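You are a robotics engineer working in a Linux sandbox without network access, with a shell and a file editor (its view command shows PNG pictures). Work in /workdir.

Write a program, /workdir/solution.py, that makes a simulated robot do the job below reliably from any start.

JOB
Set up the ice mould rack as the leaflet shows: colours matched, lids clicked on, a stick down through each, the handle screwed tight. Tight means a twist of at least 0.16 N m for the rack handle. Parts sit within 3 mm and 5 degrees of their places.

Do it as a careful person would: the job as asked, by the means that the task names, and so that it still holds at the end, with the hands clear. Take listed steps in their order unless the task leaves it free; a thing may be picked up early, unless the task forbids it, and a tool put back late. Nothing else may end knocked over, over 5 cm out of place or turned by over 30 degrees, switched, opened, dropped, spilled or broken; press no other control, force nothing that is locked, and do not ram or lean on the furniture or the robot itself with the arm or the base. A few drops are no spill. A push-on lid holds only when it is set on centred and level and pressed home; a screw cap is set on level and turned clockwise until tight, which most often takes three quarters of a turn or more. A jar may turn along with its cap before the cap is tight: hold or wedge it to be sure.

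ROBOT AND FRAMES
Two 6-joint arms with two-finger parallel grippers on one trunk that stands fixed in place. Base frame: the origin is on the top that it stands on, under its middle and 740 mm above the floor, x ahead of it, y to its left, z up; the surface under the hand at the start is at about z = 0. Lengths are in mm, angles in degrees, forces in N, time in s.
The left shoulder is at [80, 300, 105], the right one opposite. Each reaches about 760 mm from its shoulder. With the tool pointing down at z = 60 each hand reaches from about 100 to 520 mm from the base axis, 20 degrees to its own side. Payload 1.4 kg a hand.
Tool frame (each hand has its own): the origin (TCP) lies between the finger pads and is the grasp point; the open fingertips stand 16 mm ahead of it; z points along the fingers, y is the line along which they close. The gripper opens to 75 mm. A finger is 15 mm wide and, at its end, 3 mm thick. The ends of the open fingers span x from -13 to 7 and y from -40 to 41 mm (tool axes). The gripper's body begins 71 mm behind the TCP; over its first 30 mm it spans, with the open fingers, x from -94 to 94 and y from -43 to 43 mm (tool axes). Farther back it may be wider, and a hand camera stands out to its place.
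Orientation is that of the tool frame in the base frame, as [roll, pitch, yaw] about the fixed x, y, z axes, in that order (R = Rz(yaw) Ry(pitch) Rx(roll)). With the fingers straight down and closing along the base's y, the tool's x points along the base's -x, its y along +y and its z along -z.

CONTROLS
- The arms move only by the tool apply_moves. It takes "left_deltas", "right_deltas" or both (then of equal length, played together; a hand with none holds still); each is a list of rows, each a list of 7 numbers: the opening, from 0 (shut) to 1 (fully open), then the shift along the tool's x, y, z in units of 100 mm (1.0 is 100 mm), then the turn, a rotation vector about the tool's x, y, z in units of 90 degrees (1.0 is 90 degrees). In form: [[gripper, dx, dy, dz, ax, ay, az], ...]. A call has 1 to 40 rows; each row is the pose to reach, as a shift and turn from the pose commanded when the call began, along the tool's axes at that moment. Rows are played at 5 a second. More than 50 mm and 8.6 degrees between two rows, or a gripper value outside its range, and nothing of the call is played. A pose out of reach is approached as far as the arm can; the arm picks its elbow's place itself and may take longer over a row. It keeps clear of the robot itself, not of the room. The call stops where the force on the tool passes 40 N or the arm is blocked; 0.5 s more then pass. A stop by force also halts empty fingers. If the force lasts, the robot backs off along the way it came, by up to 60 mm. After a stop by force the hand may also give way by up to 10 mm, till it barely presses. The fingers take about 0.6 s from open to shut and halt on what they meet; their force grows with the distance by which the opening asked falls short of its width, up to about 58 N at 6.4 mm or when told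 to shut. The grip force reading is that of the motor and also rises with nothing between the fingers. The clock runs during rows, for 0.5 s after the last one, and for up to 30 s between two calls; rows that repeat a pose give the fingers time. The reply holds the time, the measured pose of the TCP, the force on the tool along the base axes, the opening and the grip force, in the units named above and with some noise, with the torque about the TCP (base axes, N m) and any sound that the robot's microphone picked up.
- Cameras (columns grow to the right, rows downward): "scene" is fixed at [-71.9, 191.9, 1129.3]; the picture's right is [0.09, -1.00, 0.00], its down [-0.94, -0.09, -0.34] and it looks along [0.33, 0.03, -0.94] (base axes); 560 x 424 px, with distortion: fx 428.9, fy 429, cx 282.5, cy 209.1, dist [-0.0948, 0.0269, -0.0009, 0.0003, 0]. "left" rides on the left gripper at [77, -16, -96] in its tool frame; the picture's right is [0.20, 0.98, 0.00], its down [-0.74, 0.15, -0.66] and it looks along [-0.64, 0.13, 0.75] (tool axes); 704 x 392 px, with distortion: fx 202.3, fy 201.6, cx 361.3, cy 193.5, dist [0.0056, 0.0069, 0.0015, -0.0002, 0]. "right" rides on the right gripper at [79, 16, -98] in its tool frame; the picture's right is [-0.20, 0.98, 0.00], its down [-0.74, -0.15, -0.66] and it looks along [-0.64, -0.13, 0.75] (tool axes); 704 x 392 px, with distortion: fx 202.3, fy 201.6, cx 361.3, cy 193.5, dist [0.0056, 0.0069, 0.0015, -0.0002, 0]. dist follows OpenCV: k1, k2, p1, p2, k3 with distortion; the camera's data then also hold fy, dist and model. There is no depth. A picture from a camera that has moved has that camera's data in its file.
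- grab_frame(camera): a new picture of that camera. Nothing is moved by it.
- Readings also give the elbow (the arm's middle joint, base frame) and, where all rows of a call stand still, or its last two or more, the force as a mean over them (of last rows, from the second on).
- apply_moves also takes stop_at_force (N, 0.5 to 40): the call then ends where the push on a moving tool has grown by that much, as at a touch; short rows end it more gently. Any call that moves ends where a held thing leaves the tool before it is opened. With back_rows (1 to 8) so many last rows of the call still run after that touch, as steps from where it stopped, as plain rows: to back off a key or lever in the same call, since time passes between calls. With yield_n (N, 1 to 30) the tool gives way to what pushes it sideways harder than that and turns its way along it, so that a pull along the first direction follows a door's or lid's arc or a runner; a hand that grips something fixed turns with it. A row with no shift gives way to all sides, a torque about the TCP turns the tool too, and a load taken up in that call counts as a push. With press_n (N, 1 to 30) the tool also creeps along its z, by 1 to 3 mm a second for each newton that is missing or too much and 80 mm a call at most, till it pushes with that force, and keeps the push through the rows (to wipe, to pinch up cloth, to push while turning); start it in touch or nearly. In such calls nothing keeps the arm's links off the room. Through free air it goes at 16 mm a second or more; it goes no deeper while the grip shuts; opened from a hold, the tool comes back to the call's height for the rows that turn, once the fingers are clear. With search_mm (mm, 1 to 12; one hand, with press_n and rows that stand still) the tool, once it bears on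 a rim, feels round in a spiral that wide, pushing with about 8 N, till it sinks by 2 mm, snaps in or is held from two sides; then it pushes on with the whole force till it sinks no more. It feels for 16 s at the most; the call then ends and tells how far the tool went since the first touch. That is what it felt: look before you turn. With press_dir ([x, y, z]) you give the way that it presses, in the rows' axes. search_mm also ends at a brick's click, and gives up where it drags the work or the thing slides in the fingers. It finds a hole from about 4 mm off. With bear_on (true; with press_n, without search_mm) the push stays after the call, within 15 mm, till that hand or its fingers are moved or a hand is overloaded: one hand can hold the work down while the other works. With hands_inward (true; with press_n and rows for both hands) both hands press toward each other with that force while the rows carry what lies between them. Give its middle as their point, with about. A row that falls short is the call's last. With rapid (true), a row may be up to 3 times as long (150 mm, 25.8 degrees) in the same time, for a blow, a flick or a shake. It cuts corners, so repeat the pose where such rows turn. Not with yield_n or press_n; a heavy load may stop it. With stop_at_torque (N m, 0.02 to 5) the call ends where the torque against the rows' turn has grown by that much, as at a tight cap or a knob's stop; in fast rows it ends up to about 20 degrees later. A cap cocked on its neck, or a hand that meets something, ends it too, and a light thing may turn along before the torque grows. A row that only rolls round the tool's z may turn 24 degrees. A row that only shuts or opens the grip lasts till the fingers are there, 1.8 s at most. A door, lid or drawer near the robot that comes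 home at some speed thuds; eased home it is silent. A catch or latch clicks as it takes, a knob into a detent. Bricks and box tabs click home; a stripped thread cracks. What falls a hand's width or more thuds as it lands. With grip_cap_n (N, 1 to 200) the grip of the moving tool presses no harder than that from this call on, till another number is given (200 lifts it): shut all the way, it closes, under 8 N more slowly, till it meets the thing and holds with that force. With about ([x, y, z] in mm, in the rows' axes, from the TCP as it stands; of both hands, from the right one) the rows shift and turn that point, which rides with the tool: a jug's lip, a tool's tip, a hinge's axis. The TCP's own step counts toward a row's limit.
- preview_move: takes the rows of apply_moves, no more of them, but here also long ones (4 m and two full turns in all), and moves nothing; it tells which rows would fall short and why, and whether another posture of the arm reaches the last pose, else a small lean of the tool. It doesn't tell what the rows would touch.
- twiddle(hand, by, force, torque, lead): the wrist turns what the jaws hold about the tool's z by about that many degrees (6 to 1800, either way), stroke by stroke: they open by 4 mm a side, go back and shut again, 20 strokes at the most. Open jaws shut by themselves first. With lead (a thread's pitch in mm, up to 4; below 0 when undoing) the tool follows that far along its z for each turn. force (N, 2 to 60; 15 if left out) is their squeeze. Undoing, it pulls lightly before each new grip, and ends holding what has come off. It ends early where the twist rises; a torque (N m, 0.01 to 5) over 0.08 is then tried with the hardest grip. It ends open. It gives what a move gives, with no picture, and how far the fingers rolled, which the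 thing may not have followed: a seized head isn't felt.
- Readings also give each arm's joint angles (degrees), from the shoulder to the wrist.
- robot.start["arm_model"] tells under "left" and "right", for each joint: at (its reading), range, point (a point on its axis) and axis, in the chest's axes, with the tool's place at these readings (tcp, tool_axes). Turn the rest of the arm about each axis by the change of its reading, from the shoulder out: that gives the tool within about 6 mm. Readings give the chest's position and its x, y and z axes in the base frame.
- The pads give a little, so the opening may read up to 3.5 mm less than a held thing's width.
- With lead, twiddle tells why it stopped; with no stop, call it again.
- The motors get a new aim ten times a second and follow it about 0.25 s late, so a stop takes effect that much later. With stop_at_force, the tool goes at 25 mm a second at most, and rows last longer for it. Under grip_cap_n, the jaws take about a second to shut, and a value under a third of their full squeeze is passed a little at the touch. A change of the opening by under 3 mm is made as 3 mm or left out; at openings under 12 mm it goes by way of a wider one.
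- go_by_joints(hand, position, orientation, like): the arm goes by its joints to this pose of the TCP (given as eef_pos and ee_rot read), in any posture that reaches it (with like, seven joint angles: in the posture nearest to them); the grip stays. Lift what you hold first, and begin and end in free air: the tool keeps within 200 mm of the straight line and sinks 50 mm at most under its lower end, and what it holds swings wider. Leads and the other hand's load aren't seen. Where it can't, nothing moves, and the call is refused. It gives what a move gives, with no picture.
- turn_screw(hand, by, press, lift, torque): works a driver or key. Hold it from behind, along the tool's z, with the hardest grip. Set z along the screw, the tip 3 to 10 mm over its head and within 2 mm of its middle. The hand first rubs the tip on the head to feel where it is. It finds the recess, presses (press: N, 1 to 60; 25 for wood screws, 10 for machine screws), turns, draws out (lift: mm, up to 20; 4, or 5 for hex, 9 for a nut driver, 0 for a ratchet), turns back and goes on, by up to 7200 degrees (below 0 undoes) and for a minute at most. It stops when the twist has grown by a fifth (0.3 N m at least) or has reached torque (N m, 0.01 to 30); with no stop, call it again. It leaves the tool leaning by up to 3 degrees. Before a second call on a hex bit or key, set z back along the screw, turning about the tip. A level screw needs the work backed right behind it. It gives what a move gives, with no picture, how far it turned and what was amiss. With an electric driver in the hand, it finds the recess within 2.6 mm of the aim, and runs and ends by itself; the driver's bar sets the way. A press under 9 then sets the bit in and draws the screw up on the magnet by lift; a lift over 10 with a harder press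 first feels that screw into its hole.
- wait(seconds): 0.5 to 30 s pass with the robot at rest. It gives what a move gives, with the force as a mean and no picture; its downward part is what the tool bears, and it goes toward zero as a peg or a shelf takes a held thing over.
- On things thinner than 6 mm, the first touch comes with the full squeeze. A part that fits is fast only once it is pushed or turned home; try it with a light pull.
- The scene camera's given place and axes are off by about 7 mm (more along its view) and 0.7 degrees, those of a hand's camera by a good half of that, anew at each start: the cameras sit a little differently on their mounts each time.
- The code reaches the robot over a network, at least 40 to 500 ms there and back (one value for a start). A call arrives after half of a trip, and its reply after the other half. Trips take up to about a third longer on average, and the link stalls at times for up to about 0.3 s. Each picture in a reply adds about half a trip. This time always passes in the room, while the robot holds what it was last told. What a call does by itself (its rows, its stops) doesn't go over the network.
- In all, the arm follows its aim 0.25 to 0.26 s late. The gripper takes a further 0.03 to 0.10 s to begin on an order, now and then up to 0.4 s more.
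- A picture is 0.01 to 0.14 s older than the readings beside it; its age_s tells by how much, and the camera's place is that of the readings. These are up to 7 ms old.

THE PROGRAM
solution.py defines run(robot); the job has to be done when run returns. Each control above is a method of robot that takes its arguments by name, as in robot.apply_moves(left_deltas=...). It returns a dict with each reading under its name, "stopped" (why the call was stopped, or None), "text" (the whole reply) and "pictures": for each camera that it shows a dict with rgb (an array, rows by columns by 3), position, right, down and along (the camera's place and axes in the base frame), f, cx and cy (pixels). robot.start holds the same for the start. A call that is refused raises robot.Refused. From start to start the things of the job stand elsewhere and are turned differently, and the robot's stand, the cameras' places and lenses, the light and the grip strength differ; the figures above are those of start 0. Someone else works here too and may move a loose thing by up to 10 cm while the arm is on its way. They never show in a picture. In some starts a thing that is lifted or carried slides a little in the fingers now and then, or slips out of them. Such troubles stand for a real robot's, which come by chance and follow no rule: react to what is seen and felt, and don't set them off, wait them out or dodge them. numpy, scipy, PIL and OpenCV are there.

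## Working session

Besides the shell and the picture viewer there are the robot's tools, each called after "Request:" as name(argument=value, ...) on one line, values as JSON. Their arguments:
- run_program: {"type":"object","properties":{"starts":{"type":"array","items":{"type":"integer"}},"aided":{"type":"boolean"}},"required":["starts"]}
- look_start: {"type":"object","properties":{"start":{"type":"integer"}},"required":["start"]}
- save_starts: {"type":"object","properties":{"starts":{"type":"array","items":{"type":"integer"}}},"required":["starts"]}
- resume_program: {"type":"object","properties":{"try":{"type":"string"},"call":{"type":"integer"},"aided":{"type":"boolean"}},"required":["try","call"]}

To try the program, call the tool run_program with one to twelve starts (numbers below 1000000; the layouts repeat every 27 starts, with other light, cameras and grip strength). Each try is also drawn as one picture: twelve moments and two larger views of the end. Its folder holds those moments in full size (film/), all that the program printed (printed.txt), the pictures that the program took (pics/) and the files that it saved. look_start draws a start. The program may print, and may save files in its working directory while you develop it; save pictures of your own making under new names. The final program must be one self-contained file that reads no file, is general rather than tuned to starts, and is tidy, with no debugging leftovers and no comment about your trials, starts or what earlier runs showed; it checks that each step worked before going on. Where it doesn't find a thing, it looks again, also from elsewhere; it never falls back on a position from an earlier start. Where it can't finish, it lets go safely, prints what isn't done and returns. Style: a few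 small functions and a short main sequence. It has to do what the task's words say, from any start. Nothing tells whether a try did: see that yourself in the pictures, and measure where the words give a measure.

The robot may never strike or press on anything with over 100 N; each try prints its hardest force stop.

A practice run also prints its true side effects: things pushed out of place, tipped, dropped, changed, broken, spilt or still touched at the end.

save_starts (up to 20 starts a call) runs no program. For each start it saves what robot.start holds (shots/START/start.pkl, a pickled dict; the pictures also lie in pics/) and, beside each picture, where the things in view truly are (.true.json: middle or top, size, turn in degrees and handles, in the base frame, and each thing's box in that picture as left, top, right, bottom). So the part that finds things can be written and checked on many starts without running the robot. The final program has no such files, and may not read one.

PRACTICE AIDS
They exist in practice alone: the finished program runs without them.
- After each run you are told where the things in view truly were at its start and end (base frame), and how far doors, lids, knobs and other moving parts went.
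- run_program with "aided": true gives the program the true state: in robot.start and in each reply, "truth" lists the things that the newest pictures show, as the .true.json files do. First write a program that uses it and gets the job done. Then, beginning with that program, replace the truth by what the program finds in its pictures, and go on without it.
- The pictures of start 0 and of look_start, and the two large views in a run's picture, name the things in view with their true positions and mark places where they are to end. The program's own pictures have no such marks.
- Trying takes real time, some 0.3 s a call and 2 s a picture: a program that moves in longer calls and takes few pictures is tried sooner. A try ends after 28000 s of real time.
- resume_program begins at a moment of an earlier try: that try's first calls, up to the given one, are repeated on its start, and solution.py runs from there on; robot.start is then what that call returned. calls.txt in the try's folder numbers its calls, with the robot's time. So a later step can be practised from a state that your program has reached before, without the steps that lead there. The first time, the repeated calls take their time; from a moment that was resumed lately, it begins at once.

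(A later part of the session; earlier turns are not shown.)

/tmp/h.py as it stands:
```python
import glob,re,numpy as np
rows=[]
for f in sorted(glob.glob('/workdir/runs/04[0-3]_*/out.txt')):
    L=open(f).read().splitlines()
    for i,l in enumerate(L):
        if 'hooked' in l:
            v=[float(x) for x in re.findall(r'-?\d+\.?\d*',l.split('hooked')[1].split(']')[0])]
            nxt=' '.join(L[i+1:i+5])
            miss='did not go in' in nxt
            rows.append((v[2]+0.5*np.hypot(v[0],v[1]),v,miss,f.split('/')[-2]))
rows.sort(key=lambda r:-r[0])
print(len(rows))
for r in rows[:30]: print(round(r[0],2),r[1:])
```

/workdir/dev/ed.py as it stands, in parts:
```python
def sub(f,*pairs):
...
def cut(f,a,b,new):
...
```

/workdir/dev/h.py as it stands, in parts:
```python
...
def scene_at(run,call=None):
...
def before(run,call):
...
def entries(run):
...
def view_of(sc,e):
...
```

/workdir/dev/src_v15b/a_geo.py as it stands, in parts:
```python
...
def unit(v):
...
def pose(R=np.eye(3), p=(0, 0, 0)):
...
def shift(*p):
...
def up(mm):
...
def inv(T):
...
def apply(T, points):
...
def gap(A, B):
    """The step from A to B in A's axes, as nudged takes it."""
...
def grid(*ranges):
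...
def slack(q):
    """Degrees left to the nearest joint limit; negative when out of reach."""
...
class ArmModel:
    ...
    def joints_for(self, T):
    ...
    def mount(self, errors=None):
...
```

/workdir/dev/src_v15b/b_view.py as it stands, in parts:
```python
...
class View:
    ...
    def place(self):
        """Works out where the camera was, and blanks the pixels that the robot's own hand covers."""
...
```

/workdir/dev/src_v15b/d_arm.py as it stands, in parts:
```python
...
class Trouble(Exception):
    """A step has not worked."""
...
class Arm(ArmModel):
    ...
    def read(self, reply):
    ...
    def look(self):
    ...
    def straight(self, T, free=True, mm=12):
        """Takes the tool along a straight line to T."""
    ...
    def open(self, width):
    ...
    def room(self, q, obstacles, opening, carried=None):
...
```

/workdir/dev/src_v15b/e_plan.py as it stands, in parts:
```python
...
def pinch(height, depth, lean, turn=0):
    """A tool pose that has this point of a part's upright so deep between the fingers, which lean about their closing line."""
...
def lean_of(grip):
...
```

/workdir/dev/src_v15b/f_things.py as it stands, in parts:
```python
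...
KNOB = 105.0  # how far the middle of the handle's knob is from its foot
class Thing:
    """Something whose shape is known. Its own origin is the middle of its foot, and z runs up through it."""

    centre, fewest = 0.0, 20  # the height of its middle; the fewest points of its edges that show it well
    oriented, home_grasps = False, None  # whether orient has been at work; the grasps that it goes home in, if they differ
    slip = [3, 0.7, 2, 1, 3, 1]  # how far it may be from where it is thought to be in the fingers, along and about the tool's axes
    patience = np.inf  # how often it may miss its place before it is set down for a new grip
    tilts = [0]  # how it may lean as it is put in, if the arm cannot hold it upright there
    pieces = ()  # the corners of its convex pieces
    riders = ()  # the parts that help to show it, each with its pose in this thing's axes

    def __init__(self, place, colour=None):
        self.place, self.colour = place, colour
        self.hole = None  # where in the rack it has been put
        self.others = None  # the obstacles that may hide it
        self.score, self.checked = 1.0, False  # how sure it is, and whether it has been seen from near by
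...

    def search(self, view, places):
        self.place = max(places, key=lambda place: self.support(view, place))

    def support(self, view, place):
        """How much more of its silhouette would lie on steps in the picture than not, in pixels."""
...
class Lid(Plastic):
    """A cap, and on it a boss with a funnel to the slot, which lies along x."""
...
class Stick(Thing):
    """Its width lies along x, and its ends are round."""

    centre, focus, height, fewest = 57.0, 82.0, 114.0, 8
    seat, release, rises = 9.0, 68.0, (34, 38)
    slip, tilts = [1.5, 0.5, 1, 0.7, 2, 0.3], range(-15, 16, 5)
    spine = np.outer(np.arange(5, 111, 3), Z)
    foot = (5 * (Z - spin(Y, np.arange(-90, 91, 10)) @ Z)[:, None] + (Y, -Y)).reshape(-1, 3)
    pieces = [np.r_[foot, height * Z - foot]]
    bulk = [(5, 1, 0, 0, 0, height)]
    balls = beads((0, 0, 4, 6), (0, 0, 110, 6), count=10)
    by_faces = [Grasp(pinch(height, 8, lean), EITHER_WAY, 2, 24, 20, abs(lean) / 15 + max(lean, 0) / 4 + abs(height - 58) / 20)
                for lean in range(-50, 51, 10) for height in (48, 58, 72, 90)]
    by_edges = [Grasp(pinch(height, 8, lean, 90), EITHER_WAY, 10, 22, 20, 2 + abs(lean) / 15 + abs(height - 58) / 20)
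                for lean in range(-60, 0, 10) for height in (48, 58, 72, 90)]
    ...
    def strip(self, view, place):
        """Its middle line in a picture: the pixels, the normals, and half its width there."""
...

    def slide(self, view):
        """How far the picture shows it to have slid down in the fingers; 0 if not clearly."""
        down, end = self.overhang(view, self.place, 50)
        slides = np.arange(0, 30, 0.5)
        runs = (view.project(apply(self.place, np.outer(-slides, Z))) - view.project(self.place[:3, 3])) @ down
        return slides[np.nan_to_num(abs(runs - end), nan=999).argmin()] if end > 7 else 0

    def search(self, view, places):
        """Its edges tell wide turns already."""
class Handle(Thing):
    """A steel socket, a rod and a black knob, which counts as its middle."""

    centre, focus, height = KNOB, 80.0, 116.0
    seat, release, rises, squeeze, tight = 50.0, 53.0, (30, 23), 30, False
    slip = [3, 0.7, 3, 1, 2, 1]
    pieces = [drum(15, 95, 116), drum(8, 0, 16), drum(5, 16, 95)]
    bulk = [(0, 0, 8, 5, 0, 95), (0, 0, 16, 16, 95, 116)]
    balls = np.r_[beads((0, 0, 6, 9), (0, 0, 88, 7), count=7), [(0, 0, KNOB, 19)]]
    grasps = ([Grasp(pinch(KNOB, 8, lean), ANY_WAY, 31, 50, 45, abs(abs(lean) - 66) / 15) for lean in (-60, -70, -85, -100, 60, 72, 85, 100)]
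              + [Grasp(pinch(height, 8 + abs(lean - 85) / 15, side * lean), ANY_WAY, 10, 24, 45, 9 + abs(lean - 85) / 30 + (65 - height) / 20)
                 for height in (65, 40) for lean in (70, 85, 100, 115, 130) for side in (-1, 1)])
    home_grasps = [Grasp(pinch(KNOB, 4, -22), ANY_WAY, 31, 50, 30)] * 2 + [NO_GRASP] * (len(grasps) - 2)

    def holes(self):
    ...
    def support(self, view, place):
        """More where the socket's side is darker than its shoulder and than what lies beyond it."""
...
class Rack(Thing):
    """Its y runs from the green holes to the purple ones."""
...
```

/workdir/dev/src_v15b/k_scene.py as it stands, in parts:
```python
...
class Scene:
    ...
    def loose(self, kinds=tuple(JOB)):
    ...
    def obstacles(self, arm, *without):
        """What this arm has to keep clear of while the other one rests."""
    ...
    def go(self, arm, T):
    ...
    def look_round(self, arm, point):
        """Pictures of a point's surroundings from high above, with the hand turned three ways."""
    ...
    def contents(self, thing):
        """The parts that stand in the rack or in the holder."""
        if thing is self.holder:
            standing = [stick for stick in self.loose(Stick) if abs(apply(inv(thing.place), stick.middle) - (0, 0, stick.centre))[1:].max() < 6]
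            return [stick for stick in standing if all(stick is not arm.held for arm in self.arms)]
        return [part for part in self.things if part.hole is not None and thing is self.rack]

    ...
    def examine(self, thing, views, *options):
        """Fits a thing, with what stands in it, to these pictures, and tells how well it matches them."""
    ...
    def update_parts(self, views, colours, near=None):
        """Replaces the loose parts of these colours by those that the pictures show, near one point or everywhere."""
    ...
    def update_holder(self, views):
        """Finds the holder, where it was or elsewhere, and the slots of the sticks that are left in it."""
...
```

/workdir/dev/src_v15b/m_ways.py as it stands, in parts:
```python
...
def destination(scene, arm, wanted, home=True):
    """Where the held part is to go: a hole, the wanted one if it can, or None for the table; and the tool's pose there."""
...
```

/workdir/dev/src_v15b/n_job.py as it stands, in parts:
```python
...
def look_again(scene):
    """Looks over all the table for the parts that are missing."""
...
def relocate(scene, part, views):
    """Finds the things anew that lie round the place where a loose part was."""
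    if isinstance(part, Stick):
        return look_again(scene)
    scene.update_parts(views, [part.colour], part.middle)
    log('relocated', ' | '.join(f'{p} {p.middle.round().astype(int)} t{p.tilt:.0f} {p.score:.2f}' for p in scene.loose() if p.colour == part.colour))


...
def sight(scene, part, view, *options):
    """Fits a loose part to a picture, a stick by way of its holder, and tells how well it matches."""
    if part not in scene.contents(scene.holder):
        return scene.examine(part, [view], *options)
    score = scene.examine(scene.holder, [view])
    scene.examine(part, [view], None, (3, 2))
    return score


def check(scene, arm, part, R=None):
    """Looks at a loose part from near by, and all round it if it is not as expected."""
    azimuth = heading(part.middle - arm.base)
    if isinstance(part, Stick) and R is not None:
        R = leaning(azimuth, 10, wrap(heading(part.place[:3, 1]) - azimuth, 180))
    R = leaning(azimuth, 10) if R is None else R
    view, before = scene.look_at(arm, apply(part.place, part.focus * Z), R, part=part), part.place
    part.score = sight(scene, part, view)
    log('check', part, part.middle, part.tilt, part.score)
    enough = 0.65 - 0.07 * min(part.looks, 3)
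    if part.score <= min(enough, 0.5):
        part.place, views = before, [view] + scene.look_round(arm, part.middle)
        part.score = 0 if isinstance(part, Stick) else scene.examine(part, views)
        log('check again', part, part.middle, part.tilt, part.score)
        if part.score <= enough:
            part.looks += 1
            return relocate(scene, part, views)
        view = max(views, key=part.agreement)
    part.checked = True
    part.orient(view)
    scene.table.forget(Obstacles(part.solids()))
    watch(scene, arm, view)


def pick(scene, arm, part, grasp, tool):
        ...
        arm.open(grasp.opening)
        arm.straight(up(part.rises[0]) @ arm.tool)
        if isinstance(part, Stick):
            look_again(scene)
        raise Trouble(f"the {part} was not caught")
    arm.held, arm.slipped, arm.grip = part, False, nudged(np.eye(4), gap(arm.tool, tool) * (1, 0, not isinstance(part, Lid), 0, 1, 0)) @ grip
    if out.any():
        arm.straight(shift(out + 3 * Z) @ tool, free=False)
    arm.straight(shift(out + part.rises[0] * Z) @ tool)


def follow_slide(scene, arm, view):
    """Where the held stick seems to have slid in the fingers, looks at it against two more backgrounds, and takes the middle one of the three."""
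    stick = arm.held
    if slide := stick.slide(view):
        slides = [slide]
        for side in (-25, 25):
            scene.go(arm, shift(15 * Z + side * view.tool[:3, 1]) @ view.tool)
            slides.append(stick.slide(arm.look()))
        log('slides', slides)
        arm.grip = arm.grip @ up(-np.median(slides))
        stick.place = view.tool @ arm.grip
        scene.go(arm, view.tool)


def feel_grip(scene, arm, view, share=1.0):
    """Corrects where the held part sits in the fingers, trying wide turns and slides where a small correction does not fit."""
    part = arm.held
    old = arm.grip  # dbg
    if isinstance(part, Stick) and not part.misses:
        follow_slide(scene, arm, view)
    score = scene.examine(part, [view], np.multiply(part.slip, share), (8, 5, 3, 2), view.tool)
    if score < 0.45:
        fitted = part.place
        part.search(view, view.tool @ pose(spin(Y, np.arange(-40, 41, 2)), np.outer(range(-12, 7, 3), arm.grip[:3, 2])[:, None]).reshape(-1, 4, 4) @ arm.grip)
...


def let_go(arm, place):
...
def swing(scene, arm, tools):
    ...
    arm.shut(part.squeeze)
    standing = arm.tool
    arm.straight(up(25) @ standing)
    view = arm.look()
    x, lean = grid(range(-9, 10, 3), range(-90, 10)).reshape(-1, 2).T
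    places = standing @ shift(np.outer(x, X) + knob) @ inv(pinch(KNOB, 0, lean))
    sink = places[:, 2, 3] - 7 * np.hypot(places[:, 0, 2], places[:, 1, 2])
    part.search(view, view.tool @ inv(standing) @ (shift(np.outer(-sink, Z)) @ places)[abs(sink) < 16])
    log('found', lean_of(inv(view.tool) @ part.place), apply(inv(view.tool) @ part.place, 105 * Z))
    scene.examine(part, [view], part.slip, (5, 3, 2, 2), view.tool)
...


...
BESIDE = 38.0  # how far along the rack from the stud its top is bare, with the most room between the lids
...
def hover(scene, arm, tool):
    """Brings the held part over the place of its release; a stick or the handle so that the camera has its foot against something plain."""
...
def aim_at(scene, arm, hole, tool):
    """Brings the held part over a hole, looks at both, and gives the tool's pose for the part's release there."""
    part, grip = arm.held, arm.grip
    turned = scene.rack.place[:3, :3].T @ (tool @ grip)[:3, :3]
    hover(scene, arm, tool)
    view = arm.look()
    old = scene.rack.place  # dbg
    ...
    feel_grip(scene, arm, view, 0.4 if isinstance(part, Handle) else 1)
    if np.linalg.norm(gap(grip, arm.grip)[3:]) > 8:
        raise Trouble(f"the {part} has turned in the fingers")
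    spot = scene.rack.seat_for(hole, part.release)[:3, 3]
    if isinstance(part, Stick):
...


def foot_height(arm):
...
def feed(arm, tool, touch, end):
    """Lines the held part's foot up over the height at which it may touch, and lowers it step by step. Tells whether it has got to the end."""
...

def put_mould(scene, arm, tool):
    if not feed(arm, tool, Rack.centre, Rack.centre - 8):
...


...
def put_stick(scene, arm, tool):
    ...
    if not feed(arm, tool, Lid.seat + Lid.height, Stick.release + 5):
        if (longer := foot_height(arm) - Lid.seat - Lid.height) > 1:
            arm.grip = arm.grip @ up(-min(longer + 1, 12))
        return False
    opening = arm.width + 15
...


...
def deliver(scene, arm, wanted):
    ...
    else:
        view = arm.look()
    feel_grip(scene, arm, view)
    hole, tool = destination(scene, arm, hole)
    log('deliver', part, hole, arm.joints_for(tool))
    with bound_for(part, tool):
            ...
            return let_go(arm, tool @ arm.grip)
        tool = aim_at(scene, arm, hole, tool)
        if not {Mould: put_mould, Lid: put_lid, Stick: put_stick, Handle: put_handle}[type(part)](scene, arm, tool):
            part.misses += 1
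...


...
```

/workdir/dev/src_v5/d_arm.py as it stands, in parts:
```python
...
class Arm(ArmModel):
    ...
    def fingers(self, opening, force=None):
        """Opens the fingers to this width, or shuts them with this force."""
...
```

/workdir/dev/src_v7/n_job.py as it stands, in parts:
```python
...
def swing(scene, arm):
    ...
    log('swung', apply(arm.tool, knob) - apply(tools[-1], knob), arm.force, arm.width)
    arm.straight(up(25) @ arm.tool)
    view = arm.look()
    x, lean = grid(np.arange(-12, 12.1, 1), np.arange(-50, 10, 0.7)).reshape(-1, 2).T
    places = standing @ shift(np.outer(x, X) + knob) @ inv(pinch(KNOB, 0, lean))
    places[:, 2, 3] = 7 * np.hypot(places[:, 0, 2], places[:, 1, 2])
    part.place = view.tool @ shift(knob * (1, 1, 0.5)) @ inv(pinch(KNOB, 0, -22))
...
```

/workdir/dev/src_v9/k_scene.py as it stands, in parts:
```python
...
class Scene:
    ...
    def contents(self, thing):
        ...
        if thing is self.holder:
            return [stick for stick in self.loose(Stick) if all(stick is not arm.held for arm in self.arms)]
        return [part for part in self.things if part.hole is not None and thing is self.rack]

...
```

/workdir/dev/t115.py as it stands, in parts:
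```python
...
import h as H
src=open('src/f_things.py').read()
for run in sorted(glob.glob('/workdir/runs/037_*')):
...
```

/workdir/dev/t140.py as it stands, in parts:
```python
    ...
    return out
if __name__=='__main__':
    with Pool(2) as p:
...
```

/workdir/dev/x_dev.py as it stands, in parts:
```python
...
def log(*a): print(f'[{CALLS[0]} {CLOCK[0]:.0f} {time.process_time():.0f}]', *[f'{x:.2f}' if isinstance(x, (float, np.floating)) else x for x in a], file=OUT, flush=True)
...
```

View /workdir/dev/a.png

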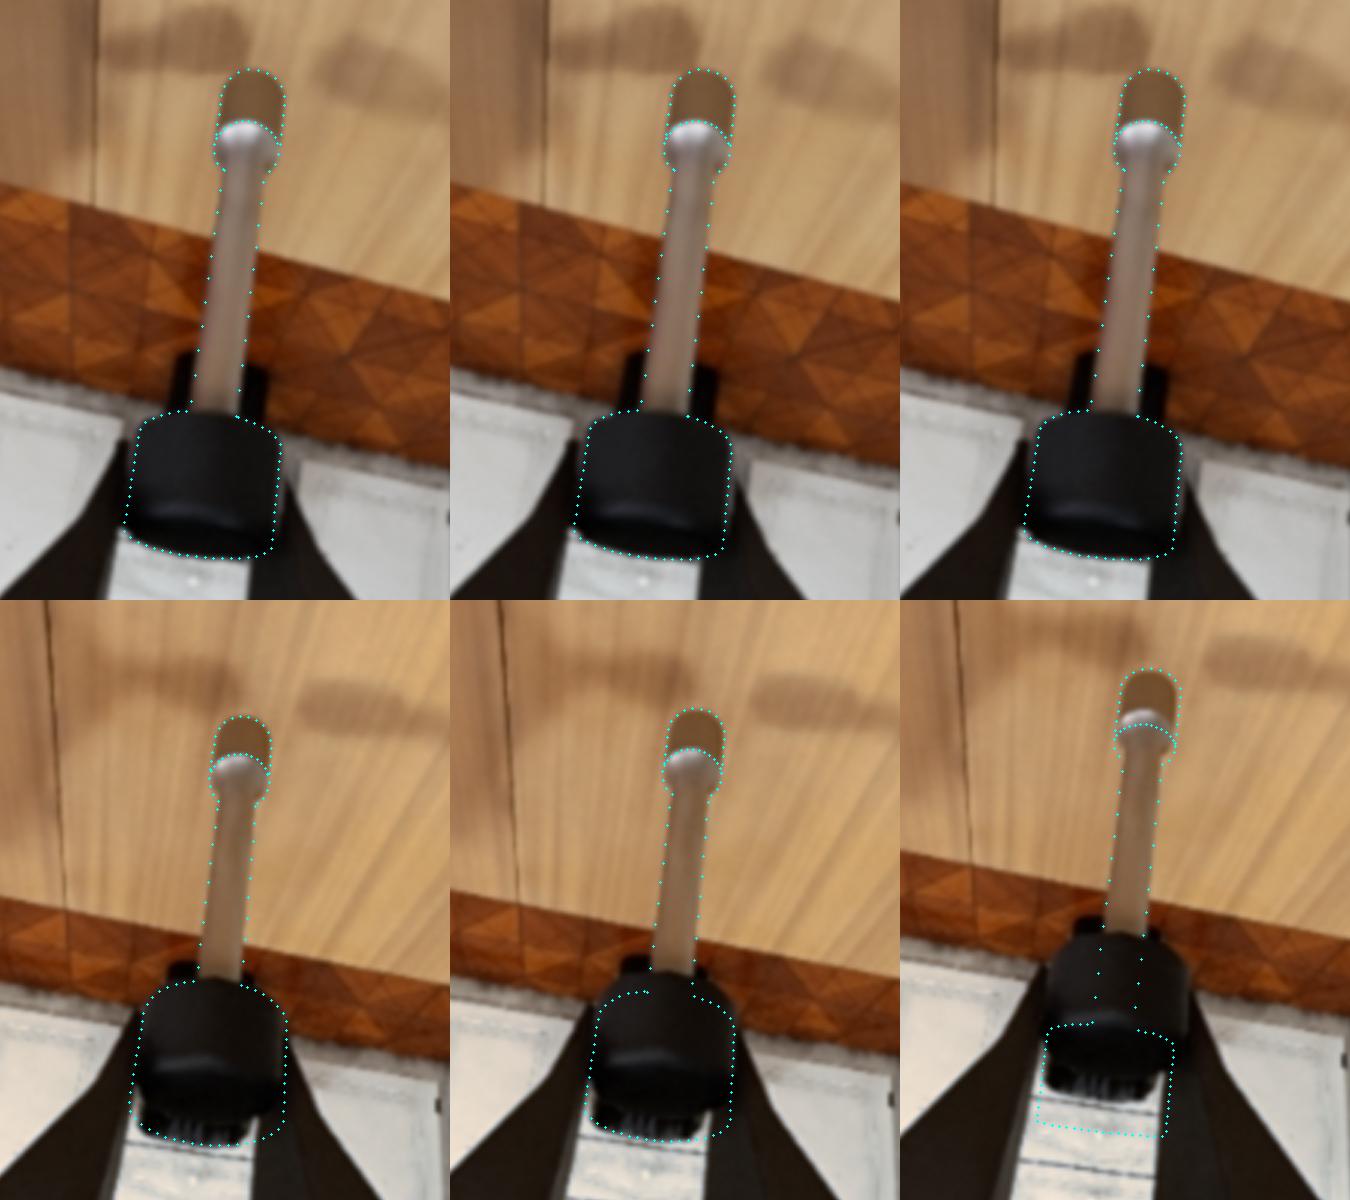

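```bash
cd /workdir/dev; cat > t142.py <<'E'
from h import *
import re,sys
from multiprocessing import Pool
num=lambda s:[float(x) for x in re.findall(r'-?\d+\.?\d*',s)]
def one(d):
    run=os.path.basename(d); L=open(d+'/out.txt').read().splitlines()
    out=[]
    for i,l in enumerate(L):
        if '] found' not in l: continue
        call=int(l[1:].split()[0]); old=num(L[i+1].split('fitted')[1])
        later=[x.split(']',1)[1] for x in L[i:] if 'on stud' in x or 'found' in x or 'LOST' in x][1:4]
        sc=scene_at(run,call); e=[e for e in entries(run) if e['call']==call][0]; view=view_of(sc,e); arm=sc.arms[e['hand']=='right']
        part=view.part; knob=apply(view.grip,KNOB*Z)
        s=f'{run[-3:]} pk {knob[0]:4.1f} {knob[2]:4.1f} old {old[0]:5.1f} {old[1]:4.1f} {old[3]:4.1f} {old[4]:5.1f} {old[6]:5.1f}'
        sc.things=[t for t in sc.things if not isinstance(t,Handle)]
        t=time.time()
        x, z, lean = grid(range(-3, 7, 3), range(0, 10, 3), range(-90, 10)).reshape(-1, 3).T
        part.search(view, view.tool @ shift(np.outer(x, X) + np.outer(z, Z)) @ inv(pinch(KNOB, 0, lean)))
        k0=apply(inv(view.tool)@part.place,105*Z)
        sup=part.support(view,part.place)
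        score=sc.examine(part, [view], part.slip, (5, 3, 2, 2), view.tool); g=inv(view.tool)@part.place
        k=apply(g,105*Z)
        s+=f' | {k0[0]:2.0f} {k0[2]:2.0f} sup {sup:4.0f} sc {score:.2f} lean {lean_of(g):5.1f} knob {k[0]:4.1f} {k[2]:4.1f} foot {g[0,3]:5.1f} {g[2,3]:5.1f} {time.time()-t:.0f}s'
        out.append(s+'  '+' '.join(x.replace('on stud','').strip()[:5] for x in later))
    return out
if __name__=='__main__':
    with Pool(2) as p:
        for o in p.map(one,sorted(glob.glob('/workdir/runs/04[0-4]_*'))):
            for s in o: print(s)
E
time python3 t142.py; grep -n "def pinch" -A8 src/*.py; grep -n "def lean_of" -A5 src/*.py
```

```text
155 pk -0.6  4.8 old -23.7  0.9  0.1  43.1  96.2 |  0  0 sup  174 sc 0.99 lean -23.6 knob  1.0 -0.1 foot  43.1  96.1 2s  
156 pk  1.6  6.8 old -27.0  1.1  2.6  48.8  96.2 |  0  3 sup  183 sc 0.97 lean -27.0 knob  1.2  2.6 foot  48.8  96.1 2s  53.41
157 pk  0.1  6.7 old -22.4  1.3  2.4  41.4  99.5 |  3  0 sup  172 sc 0.96 lean -22.5 knob  1.1  2.7 foot  41.4  99.7 2s  51.58
158 pk -0.2  6.2 old -26.6  1.4  0.9  48.4  94.8 |  3  0 sup  176 sc 0.97 lean -26.6 knob  1.5  0.9 foot  48.4  94.8 2s  53.35
159 pk -3.1  9.0 old -22.6  2.7  7.9  43.2 104.8 |  3  6 sup  168 sc 0.88 lean -22.6 knob  2.8  7.7 foot  43.2 104.6 2s  52.51
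160 pk -1.5  6.6 old -23.0 -0.2  2.2  40.8  98.8 |  0  3 sup  164 sc 0.85 lean -23.3 knob -0.7  2.8 foot  40.8  99.2 2s  53.03
161 pk  0.0  7.1 old -35.9  1.4  0.4  63.0  85.4 |  3  0 sup  196 sc 0.94 lean -35.7 knob  1.7 -0.0 foot  63.0  85.2 2s  53.83
162 pk  0.1  8.5 old -24.6  2.3  3.8  46.1  99.2 |  3  3 sup  172 sc 0.98 lean -24.6 knob  2.3  3.8 foot  46.1  99.3 2s  53.17
163 pk  0.7  6.2 old -26.5  1.7  3.0  48.6  96.9 |  0  6 sup  175 sc 0.92 lean -26.7 knob  1.5  3.2 foot  48.6  97.1 2s  53.00
164 pk  0.3  6.0 old -26.9  1.2  2.5  48.7  96.1 |  0  3 sup  165 sc 0.96 lean -27.1 knob  0.9  2.8 foot  48.7  96.3 2s  52.80
168 pk  0.2  6.4 old -27.2  2.3  2.6  50.3  96.0 |  3  3 sup  179 sc 0.68 lean -27.5 knob  1.8  3.5 foot  50.3  96.7 2s  53.11
169 pk  0.0  7.1 old -26.1  1.9  2.5  48.1  96.8 |  0  6 sup  158 sc 0.81 lean -26.4 knob  1.4  3.2 foot  48.1  97.2 2s  53.13
171 pk  0.4  8.0 old -24.8  1.8  3.4  45.9  98.7 |  0  6 sup  148 sc 0.86 lean -24.9 knob  1.7  3.5 foot  45.9  98.8 2s  52.96
172 pk  1.0  5.6 old -26.5  2.2  1.5  49.1  95.4 |  3  0 sup  157 sc 0.90 lean -26.6 knob  2.1  1.6 foot  49.1  95.5 2s  52.29
173 pk  0.1  7.3 old -25.8  1.8 -0.9  47.6  93.6 |  0  3 sup  163 sc 0.97 lean -25.8 knob  1.8 -0.9 foot  47.6  93.6 2s  53.58
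174 pk -0.5  7.6 old -25.2  2.1  2.0  46.8  97.0 |  3 -0 sup  166 sc 0.92 lean -25.2 knob  2.0  2.2 foot  46.8  97.2 2s  52.23
175 pk  0.8  9.5 old -26.1  3.6  2.9  49.9  97.1 |  6 -0 sup  184 sc 0.95 lean -26.1 knob  3.7  2.8 foot  49.9  97.1 2s  52.91
177 pk -0.7  7.5 old -27.2  1.3  4.7  49.3  98.1 |  3  3 sup  174 sc 0.98 lean -27.1 knob  1.5  4.4 foot  49.3  97.9 2s  52.78
178 pk  0.5  7.0 old -26.9  2.1  2.7  49.6  96.3 |  3  0 sup  180 sc 0.72 lean -26.8 knob  2.3  2.4 foot  49.7  96.1 2s  53.11
179 pk  1.1  7.3 old -26.9  2.5  3.6  50.1  97.2 |  3  3 sup  182 sc 0.97 lean -27.0 knob  2.4  3.7 foot  50.1  97.3 2s  52.27
180 pk  0.3  6.5 old -24.9  1.3  0.7  45.5  95.9 | -0  3 sup  176 sc 0.94 lean -25.2 knob  0.7  1.4 foot  45.4  96.4 2s  52.81
181 pk -0.1  8.1 old -22.3  8.3 -8.0  48.1  89.2 |  6 -0 sup  144 sc 0.91 lean -22.2 knob  8.4 -8.1 foot  48.1  89.1 2s  53.28
182 pk -0.4  8.0 old -23.9  1.5  1.5  44.1  97.5 |  3 -0 sup  171 sc 0.98 lean -23.8 knob  1.8  1.2 foot  44.1  97.2 2s  53.31
183 pk -0.3  7.4 old -27.3  2.1  2.8  50.2  96.1 |  3  3 sup  183 sc 0.99 lean -27.2 knob  2.2  2.6 foot  50.2  96.0 2s  53.94
184 pk -0.0  9.5 old -22.1  2.5  4.3  42.0 101.6 |  3  3 sup  167 sc 0.95 lean -22.2 knob  2.3  4.6 foot  42.0 101.8 2s  52.37
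185 pk -0.5  6.4 old -26.5  2.6  1.4  49.5  95.3 |  3  0 sup  177 sc 0.93 lean -26.5 knob  2.6  1.3 foot  49.5  95.3 2s  52.99
186 pk -0.5  7.2 old -28.5  2.6  1.6  52.8  93.9 |  3  3 sup  187 sc 0.97 lean -28.4 knob  2.8  1.4 foot  52.7  93.8 2s  53.01
187 pk -1.9  6.2 old -25.9  0.4  1.3  46.2  95.8 |  3  0 sup  167 sc 0.96 lean -25.9 knob  0.3  1.5 foot  46.2  95.9 2s  52.79
188 pk -1.5  6.3 old -25.2  0.6  1.3  45.3  96.3 | -0 -0 sup  153 sc 0.91 lean -25.4 knob  0.3  1.7 foot  45.3  96.6 2s  53.20
189 pk -0.6  6.1 old -25.2  0.5 -0.1  45.2  94.9 |  0 -0 sup  180 sc 0.96 lean -25.4 knob  0.1  0.4 foot  45.2  95.2 2s  53.13
190 pk  0.2  7.7 old -26.7  0.9  4.4  48.0  98.2 |  0  6 sup  171 sc 0.97 lean -26.8 knob  0.7  4.6 foot  48.0  98.3 2s  53.12
191 pk  1.2  6.6 old -26.9  2.2  2.7  49.6  96.3 |  3  0 sup  163 sc 0.54 lean -27.0 knob  1.9  3.0 foot  49.6  96.6 2s  53.18
194 pk -0.5  6.6 old -27.3  1.6  2.3  49.7  95.6 |  3  0 sup  176 sc 0.96 lean -27.3 knob  1.6  2.3 foot  49.7  95.6 2s  53.01
195 pk  0.1  5.2 old -27.8  1.5  2.0  50.5  94.9 |  3  0 sup  168 sc 0.87 lean -27.7 knob  1.6  1.9 foot  50.5  94.9 2s  53.22
196 pk -0.1  5.5 old -26.4  0.9  1.2  47.6  95.3 |  0  3 sup  170 sc 0.89 lean -26.6 knob  0.6  1.7 foot  47.6  95.6 2s  52.82
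197 pk  0.3  6.0 old -26.6  2.1  1.9  49.1  95.8 |  3 -0 sup  190 sc 0.96 lean -26.4 knob  2.4  1.5 foot  49.1  95.6 2s  53.27
198 pk  0.5  7.0 old -25.8  2.3  3.3  48.1  97.8 |  3  3 sup  171 sc 0.94 lean -25.9 knob  2.2  3.4 foot  48.1  97.8 2s  53.86
199 pk  0.4  8.6 old -25.4  2.5  4.2  47.6  99.0 |  3  3 sup  175 sc 0.86 lean -25.4 knob  2.5  4.2 foot  47.6  99.1 2s  52.43
200 pk -0.2  9.2 old -33.0  3.9 13.5  61.2 101.5 |  3  3 sup  195 sc 0.90 lean -33.7 knob  3.8  1.6 foot  62.1  88.9 2s  51.61 LOST 
201 pk  0.3  5.9 old -26.7  1.5  2.1  48.6  95.9 |  3  0 sup  160 sc 0.93 lean -26.8 knob  1.2  2.5 foot  48.5  96.2 2s  52.83
203 pk -0.1  7.5 old -27.2  2.2  3.0  50.2  96.4 |  3  3 sup  179 sc 0.91 lean -27.3 knob  2.0  3.2 foot  50.1  96.5 2s  53.29
src/e_plan.py:13:def pinch(height, depth, lean, turn=0):
src/e_plan.py-14-    """A tool pose that has this point of a part's upright so deep between the fingers, which lean about their closing line."""
src/e_plan.py-15-    return pose(spin(Z, turn) @ spin(Y, lean) @ DOWN, height * Z) @ up(-depth)
src/e_plan.py-16-
src/e_plan.py-17-
src/e_plan.py-18-def lean_of(grip):
src/e_plan.py-19-    return np.degrees(np.arctan2(grip[0, 2], -grip[2, 2]))
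src/e_plan.py-20-
src/e_plan.py-21-
src/e_plan.py:18:def lean_of(grip):
src/e_plan.py-19-    return np.degrees(np.arctan2(grip[0, 2], -grip[2, 2]))
src/e_plan.py-20-
src/e_plan.py-21-
src/e_plan.py-22-ANY_WAY, EITHER_WAY = np.arange(0, 360, 11.25), (0, 180)
src/e_plan.py-23-NO_GRASP = Grasp(np.eye(4), [0], 0, 0, 0, np.inf)
real	0m45.027s
user	1m19.961s
sys	0m0.385s
```

```bash
cd /workdir/dev; cat > /tmp/e.py <<'E'
from ed import *
# holder and its sticks
sub('k_scene.py',('''            standing = [stick for stick in self.loose(Stick) if abs(apply(inv(thing.place), stick.middle) - (0, 0, stick.centre))[1:].max() < 6]
            return [stick for stick in standing if all(stick is not arm.held for arm in self.arms)]
''','''            return [stick for stick in self.loose(Stick) if all(stick is not arm.held for arm in self.arms)]
'''))
sub('n_job.py',('''    if isinstance(part, Stick):
        return look_again(scene)
    scene.update_parts(views, [part.colour], part.middle)
''','''    if isinstance(part, Stick):
        return scene.update_holder(views) if part.looks < 2 else look_again(scene)
    scene.update_parts(views, [part.colour], part.middle)
'''),
('''    if part not in scene.contents(scene.holder):
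        return scene.examine(part, [view], *options)
    score = scene.examine(scene.holder, [view])
''','''    if not isinstance(part, Stick):
        return scene.examine(part, [view], *options)
    if (score := scene.examine(scene.holder, [view])) < 0.6:
        score = scene.examine(scene.holder, [view])
'''),
('''        part.place, views = before, [view] + scene.look_round(arm, part.middle)
        part.score = 0 if isinstance(part, Stick) else scene.examine(part, views)
''','''        views = [view] + scene.look_round(arm, before[:3, 3] + part.centre * before[:3, 2])
        if not isinstance(part, Stick):
            part.place = before
            part.score = scene.examine(part, views)
'''),
('''    arm.straight(shift(out + part.rises[0] * Z) @ tool)

''','''    arm.straight(shift(out + part.rises[0] * Z) @ tool)
    if isinstance(part, Stick):
        draw_out(arm, tool)

'''))
cut('n_job.py','def follow_slide(','def feel_grip(','''def draw_out(arm, tool):
    """Takes a stick clear of its slot, or puts it back if the holder weighs on it."""
    log('drawn out', (arm.tool - tool)[2, 3], arm.force)
    if (arm.tool - tool)[2, 3] < Stick.rises[0] - 5:
        arm.straight(tool, free=False)
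        let_go(arm, tool @ arm.grip)
        raise Trouble("the stick has jammed in its holder")
    with suppress(NoWay):
        arm.straight(up(8) @ arm.tool)


''')
sub('n_job.py',('''    if isinstance(part, Stick) and not part.misses:
        follow_slide(scene, arm, view)
''',''),
('''    standing = arm.tool
    arm.straight(up(25) @ standing)
    view = arm.look()
    x, lean = grid(range(-9, 10, 3), range(-90, 10)).reshape(-1, 2).T
    places = standing @ shift(np.outer(x, X) + knob) @ inv(pinch(KNOB, 0, lean))
    sink = places[:, 2, 3] - 7 * np.hypot(places[:, 0, 2], places[:, 1, 2])
    part.search(view, view.tool @ inv(standing) @ (shift(np.outer(-sink, Z)) @ places)[abs(sink) < 16])
''','''    arm.straight(up(25) @ arm.tool)
    view = arm.look()
    x, z, lean = grid(range(-3, 7, 3), range(0, 10, 3), range(-90, 10)).reshape(-1, 3).T
    part.search(view, view.tool @ shift(np.outer(x, X) + np.outer(z, Z)) @ inv(pinch(KNOB, 0, lean)))
'''),
('''    turned = scene.rack.place[:3, :3].T @ (tool @ grip)[:3, :3]
    hover(scene, arm, tool)
''','''    turned = scene.rack.place[:3, :3].T @ (tool @ grip)[:3, :3]
    hover(scene, arm, tool)
'''),
('''    if np.linalg.norm(gap(grip, arm.grip)[3:]) > 8:
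        raise Trouble(f"the {part} has turned in the fingers")
''','''    turn = np.linalg.norm(gap(grip, arm.grip)[3:])
    if isinstance(part, Stick) and turn > 4.5 and not part.misses:  # to the camera, a slide looks like a turn
        arm.grip, part.misses = grip, 1
        raise Trouble("the stick may have slid in the fingers")
    if turn > 8:
        raise Trouble(f"the {part} has turned in the fingers")
'''),
('''def put_mould(''','''def feel_length(scene, arm, tool):
    """Stands the held stick on the lid beside the boss, or the handle on the rack beside the stud, and corrects how far its foot is from the fingers."""
    if isinstance(arm.held, Stick):
        top, aside, way = Lid.seat + Lid.rim[1], 20 * unit(tool[:3, 1] * (1, 1, 0)), arm.grip[:3, 2]
    else:
        top, aside, way = Rack.centre, BESIDE * scene.rack.place[:3, 1], (arm.grip - arm.mount())[:3, 3]
    tools = pose(p=np.outer((-1, 1), aside) + (top - arm.held.release) * Z) @ tool
    q = arm.joints_for(tools)
    spare = np.minimum(slack(q), arm.room(q, scene.obstacles(arm), arm.width))
    log('spare', spare)
    if spare.max() > 0:
        tool = tools[spare.argmax()]
        scene.go(arm, up(28) @ tool)
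        stands = not feed(arm, tool, top + 15, top - 15)
        over = foot_height(arm) - top
        log('FELT', arm.held, over, arm.force)
        if stands and abs(over) > 3.5:
            arm.grip = shift(-over * way / (arm.tool[2, :3] @ way)) @ arm.grip
        arm.straight(up(28) @ arm.tool)


def put_mould('''),
('''        if (longer := foot_height(arm) - Lid.seat - Lid.height) > 1:
            arm.grip = arm.grip @ up(-min(longer + 1, 12))
''',''),
('''    feel_grip(scene, arm, view)
    hole, tool = destination(scene, arm, hole)
''','''    if not isinstance(part, Stick):
        feel_grip(scene, arm, view)
    hole, tool = destination(scene, arm, hole)
'''),
('''        tool = aim_at(scene, arm, hole, tool)
''','''        place = tool @ arm.grip
        if part.misses in part.doubts:
            with suppress(NoWay):
                feel_length(scene, arm, tool)
        tool = aim_at(scene, arm, hole, place @ inv(arm.grip))
'''))
cut('f_things.py','    def slide(self, view):','    def search(self, view, places):\n        """Its edges','')
sub('f_things.py',('''    tilts = [0]  # how it may lean''','''    doubts = ()  # after how many misses its length is felt
    tilts = [0]  # how it may lean'''),
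('''    slip, tilts = [1.5, 0.5, 1, 0.7, 2, 0.3], range(-15, 16, 5)
''','''    slip, tilts, doubts = [1.5, 0.5, 1, 0.7, 2, 0.3], range(-15, 16, 5), (1, 5, 9)
'''),
('''    slip = [3, 0.7, 3, 1, 2, 1]
''','''    slip, doubts = [3, 0.7, 3, 1, 2, 1], (0, 3, 6, 9)
'''))
E
PYTHONPATH=. python3 /tmp/e.py; ./b.sh e0; grep -n "def shift" -A4 src/a_geo.py; grep -n "def pose" -A10 src/a_geo.py; grep -n "def check" -A24 src/n_job.py
```

```text
44:def shift(*p):
45-    return pose(p=p if len(p) == 3 else p[0])
46-
47-
48-def up(mm):
37:def pose(R=np.eye(3), p=(0, 0, 0)):
38-    R, p = np.asarray(R, float), np.asarray(p, float)
39-    T = np.zeros(np.broadcast_shapes(R.shape[:-2], p.shape[:-1]) + (4, 4))
40-    T[..., :3, :3], T[..., :3, 3], T[..., 3, 3] = R, p, 1
41-    return T
42-
43-
44-def shift(*p):
45-    return pose(p=p if len(p) == 3 else p[0])
46-
47-
45:def check(scene, arm, part, R=None):
46-    """Looks at a loose part from near by, and all round it if it is not as expected."""
47-    azimuth = heading(part.middle - arm.base)
48-    if isinstance(part, Stick) and R is not None:
49-        R = leaning(azimuth, 10, wrap(heading(part.place[:3, 1]) - azimuth, 180))
50-    R = leaning(azimuth, 10) if R is None else R
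51-    view, before = scene.look_at(arm, apply(part.place, part.focus * Z), R, part=part), part.place
52-    part.score = sight(scene, part, view)
53-    log('check', part, part.middle, part.tilt, part.score)
54-    enough = 0.65 - 0.07 * min(part.looks, 3)
55-    if part.score <= min(enough, 0.5):
56-        views = [view] + scene.look_round(arm, before[:3, 3] + part.centre * before[:3, 2])
57-        if not isinstance(part, Stick):
58-            part.place = before
59-            part.score = scene.examine(part, views)
60-        log('check again', part, part.middle, part.tilt, part.score)
61-        if part.score <= enough:
62-            part.looks += 1
63-            return relocate(scene, part, views)
64-        view = max(views, key=part.agreement)
65-    part.checked = True
66-    part.orient(view)
67-    scene.table.forget(Obstacles(part.solids()))
68-    watch(scene, arm, view)
69-
```

```bash
cd /workdir/dev; cat > /tmp/e.py <<'E'
from ed import *
sub('n_job.py',('''        views = [view] + scene.look_round(arm, before[:3, 3] + part.centre * before[:3, 2])
        if not isinstance(part, Stick):
            part.place = before
            part.score = scene.examine(part, views)
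''','''        part.place = part.place if isinstance(part, Stick) else before
        views = [view] + scene.look_round(arm, part.middle)
        part.score = 0 if isinstance(part, Stick) else scene.examine(part, views)
'''))
E
PYTHONPATH=. python3 /tmp/e.py; ./b.sh e0; cp -r src src_v16; cd ../runs; grep -H "LOST" 0[34]*/out.txt | sed -E 's/\/out.txt:\[([0-9]+) [0-9]+ [0-9]+\]/ \1/' | cut -c1-80; ls -d 0[34]*_start* | wc -l; df -h /workdir | tail -1
```

```text
030_start121 90 LOST green mould [255.2 420.1 142.1]
030_start129 579 LOST stick [228.4 176.5 166.1]
030_start131 578 LOST handle [185.8 -35.9 162.9]
032_start142 690 LOST handle [281.3 -49.5  59. ]
037_start154 158 LOST orange mould [345.4 248.9  79.3] 30.20
040_start155 637 LOST handle [231.1 623.9  93.4] 0.00
041_start156 240 LOST purple mould [260.4 454.6 104. ] 32.60
041_start160 642 LOST handle [272.2 467.7  33.8] 0.00
041_start161 663 LOST handle [424.2 363.8  52.1] 0.00
042_start179 669 LOST handle [213.1 524.5  61.2] 0.00
043_start180 634 LOST handle [325.9 561.9  90.4] 0.00
044_start195 434 LOST green lid [ 260.8 -290.8   60.2] 0.00
044_start200 715 LOST handle [237.9 196.3 168.2] 0.00
105
/dev/vda        252G   12G   70G  14% /
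```

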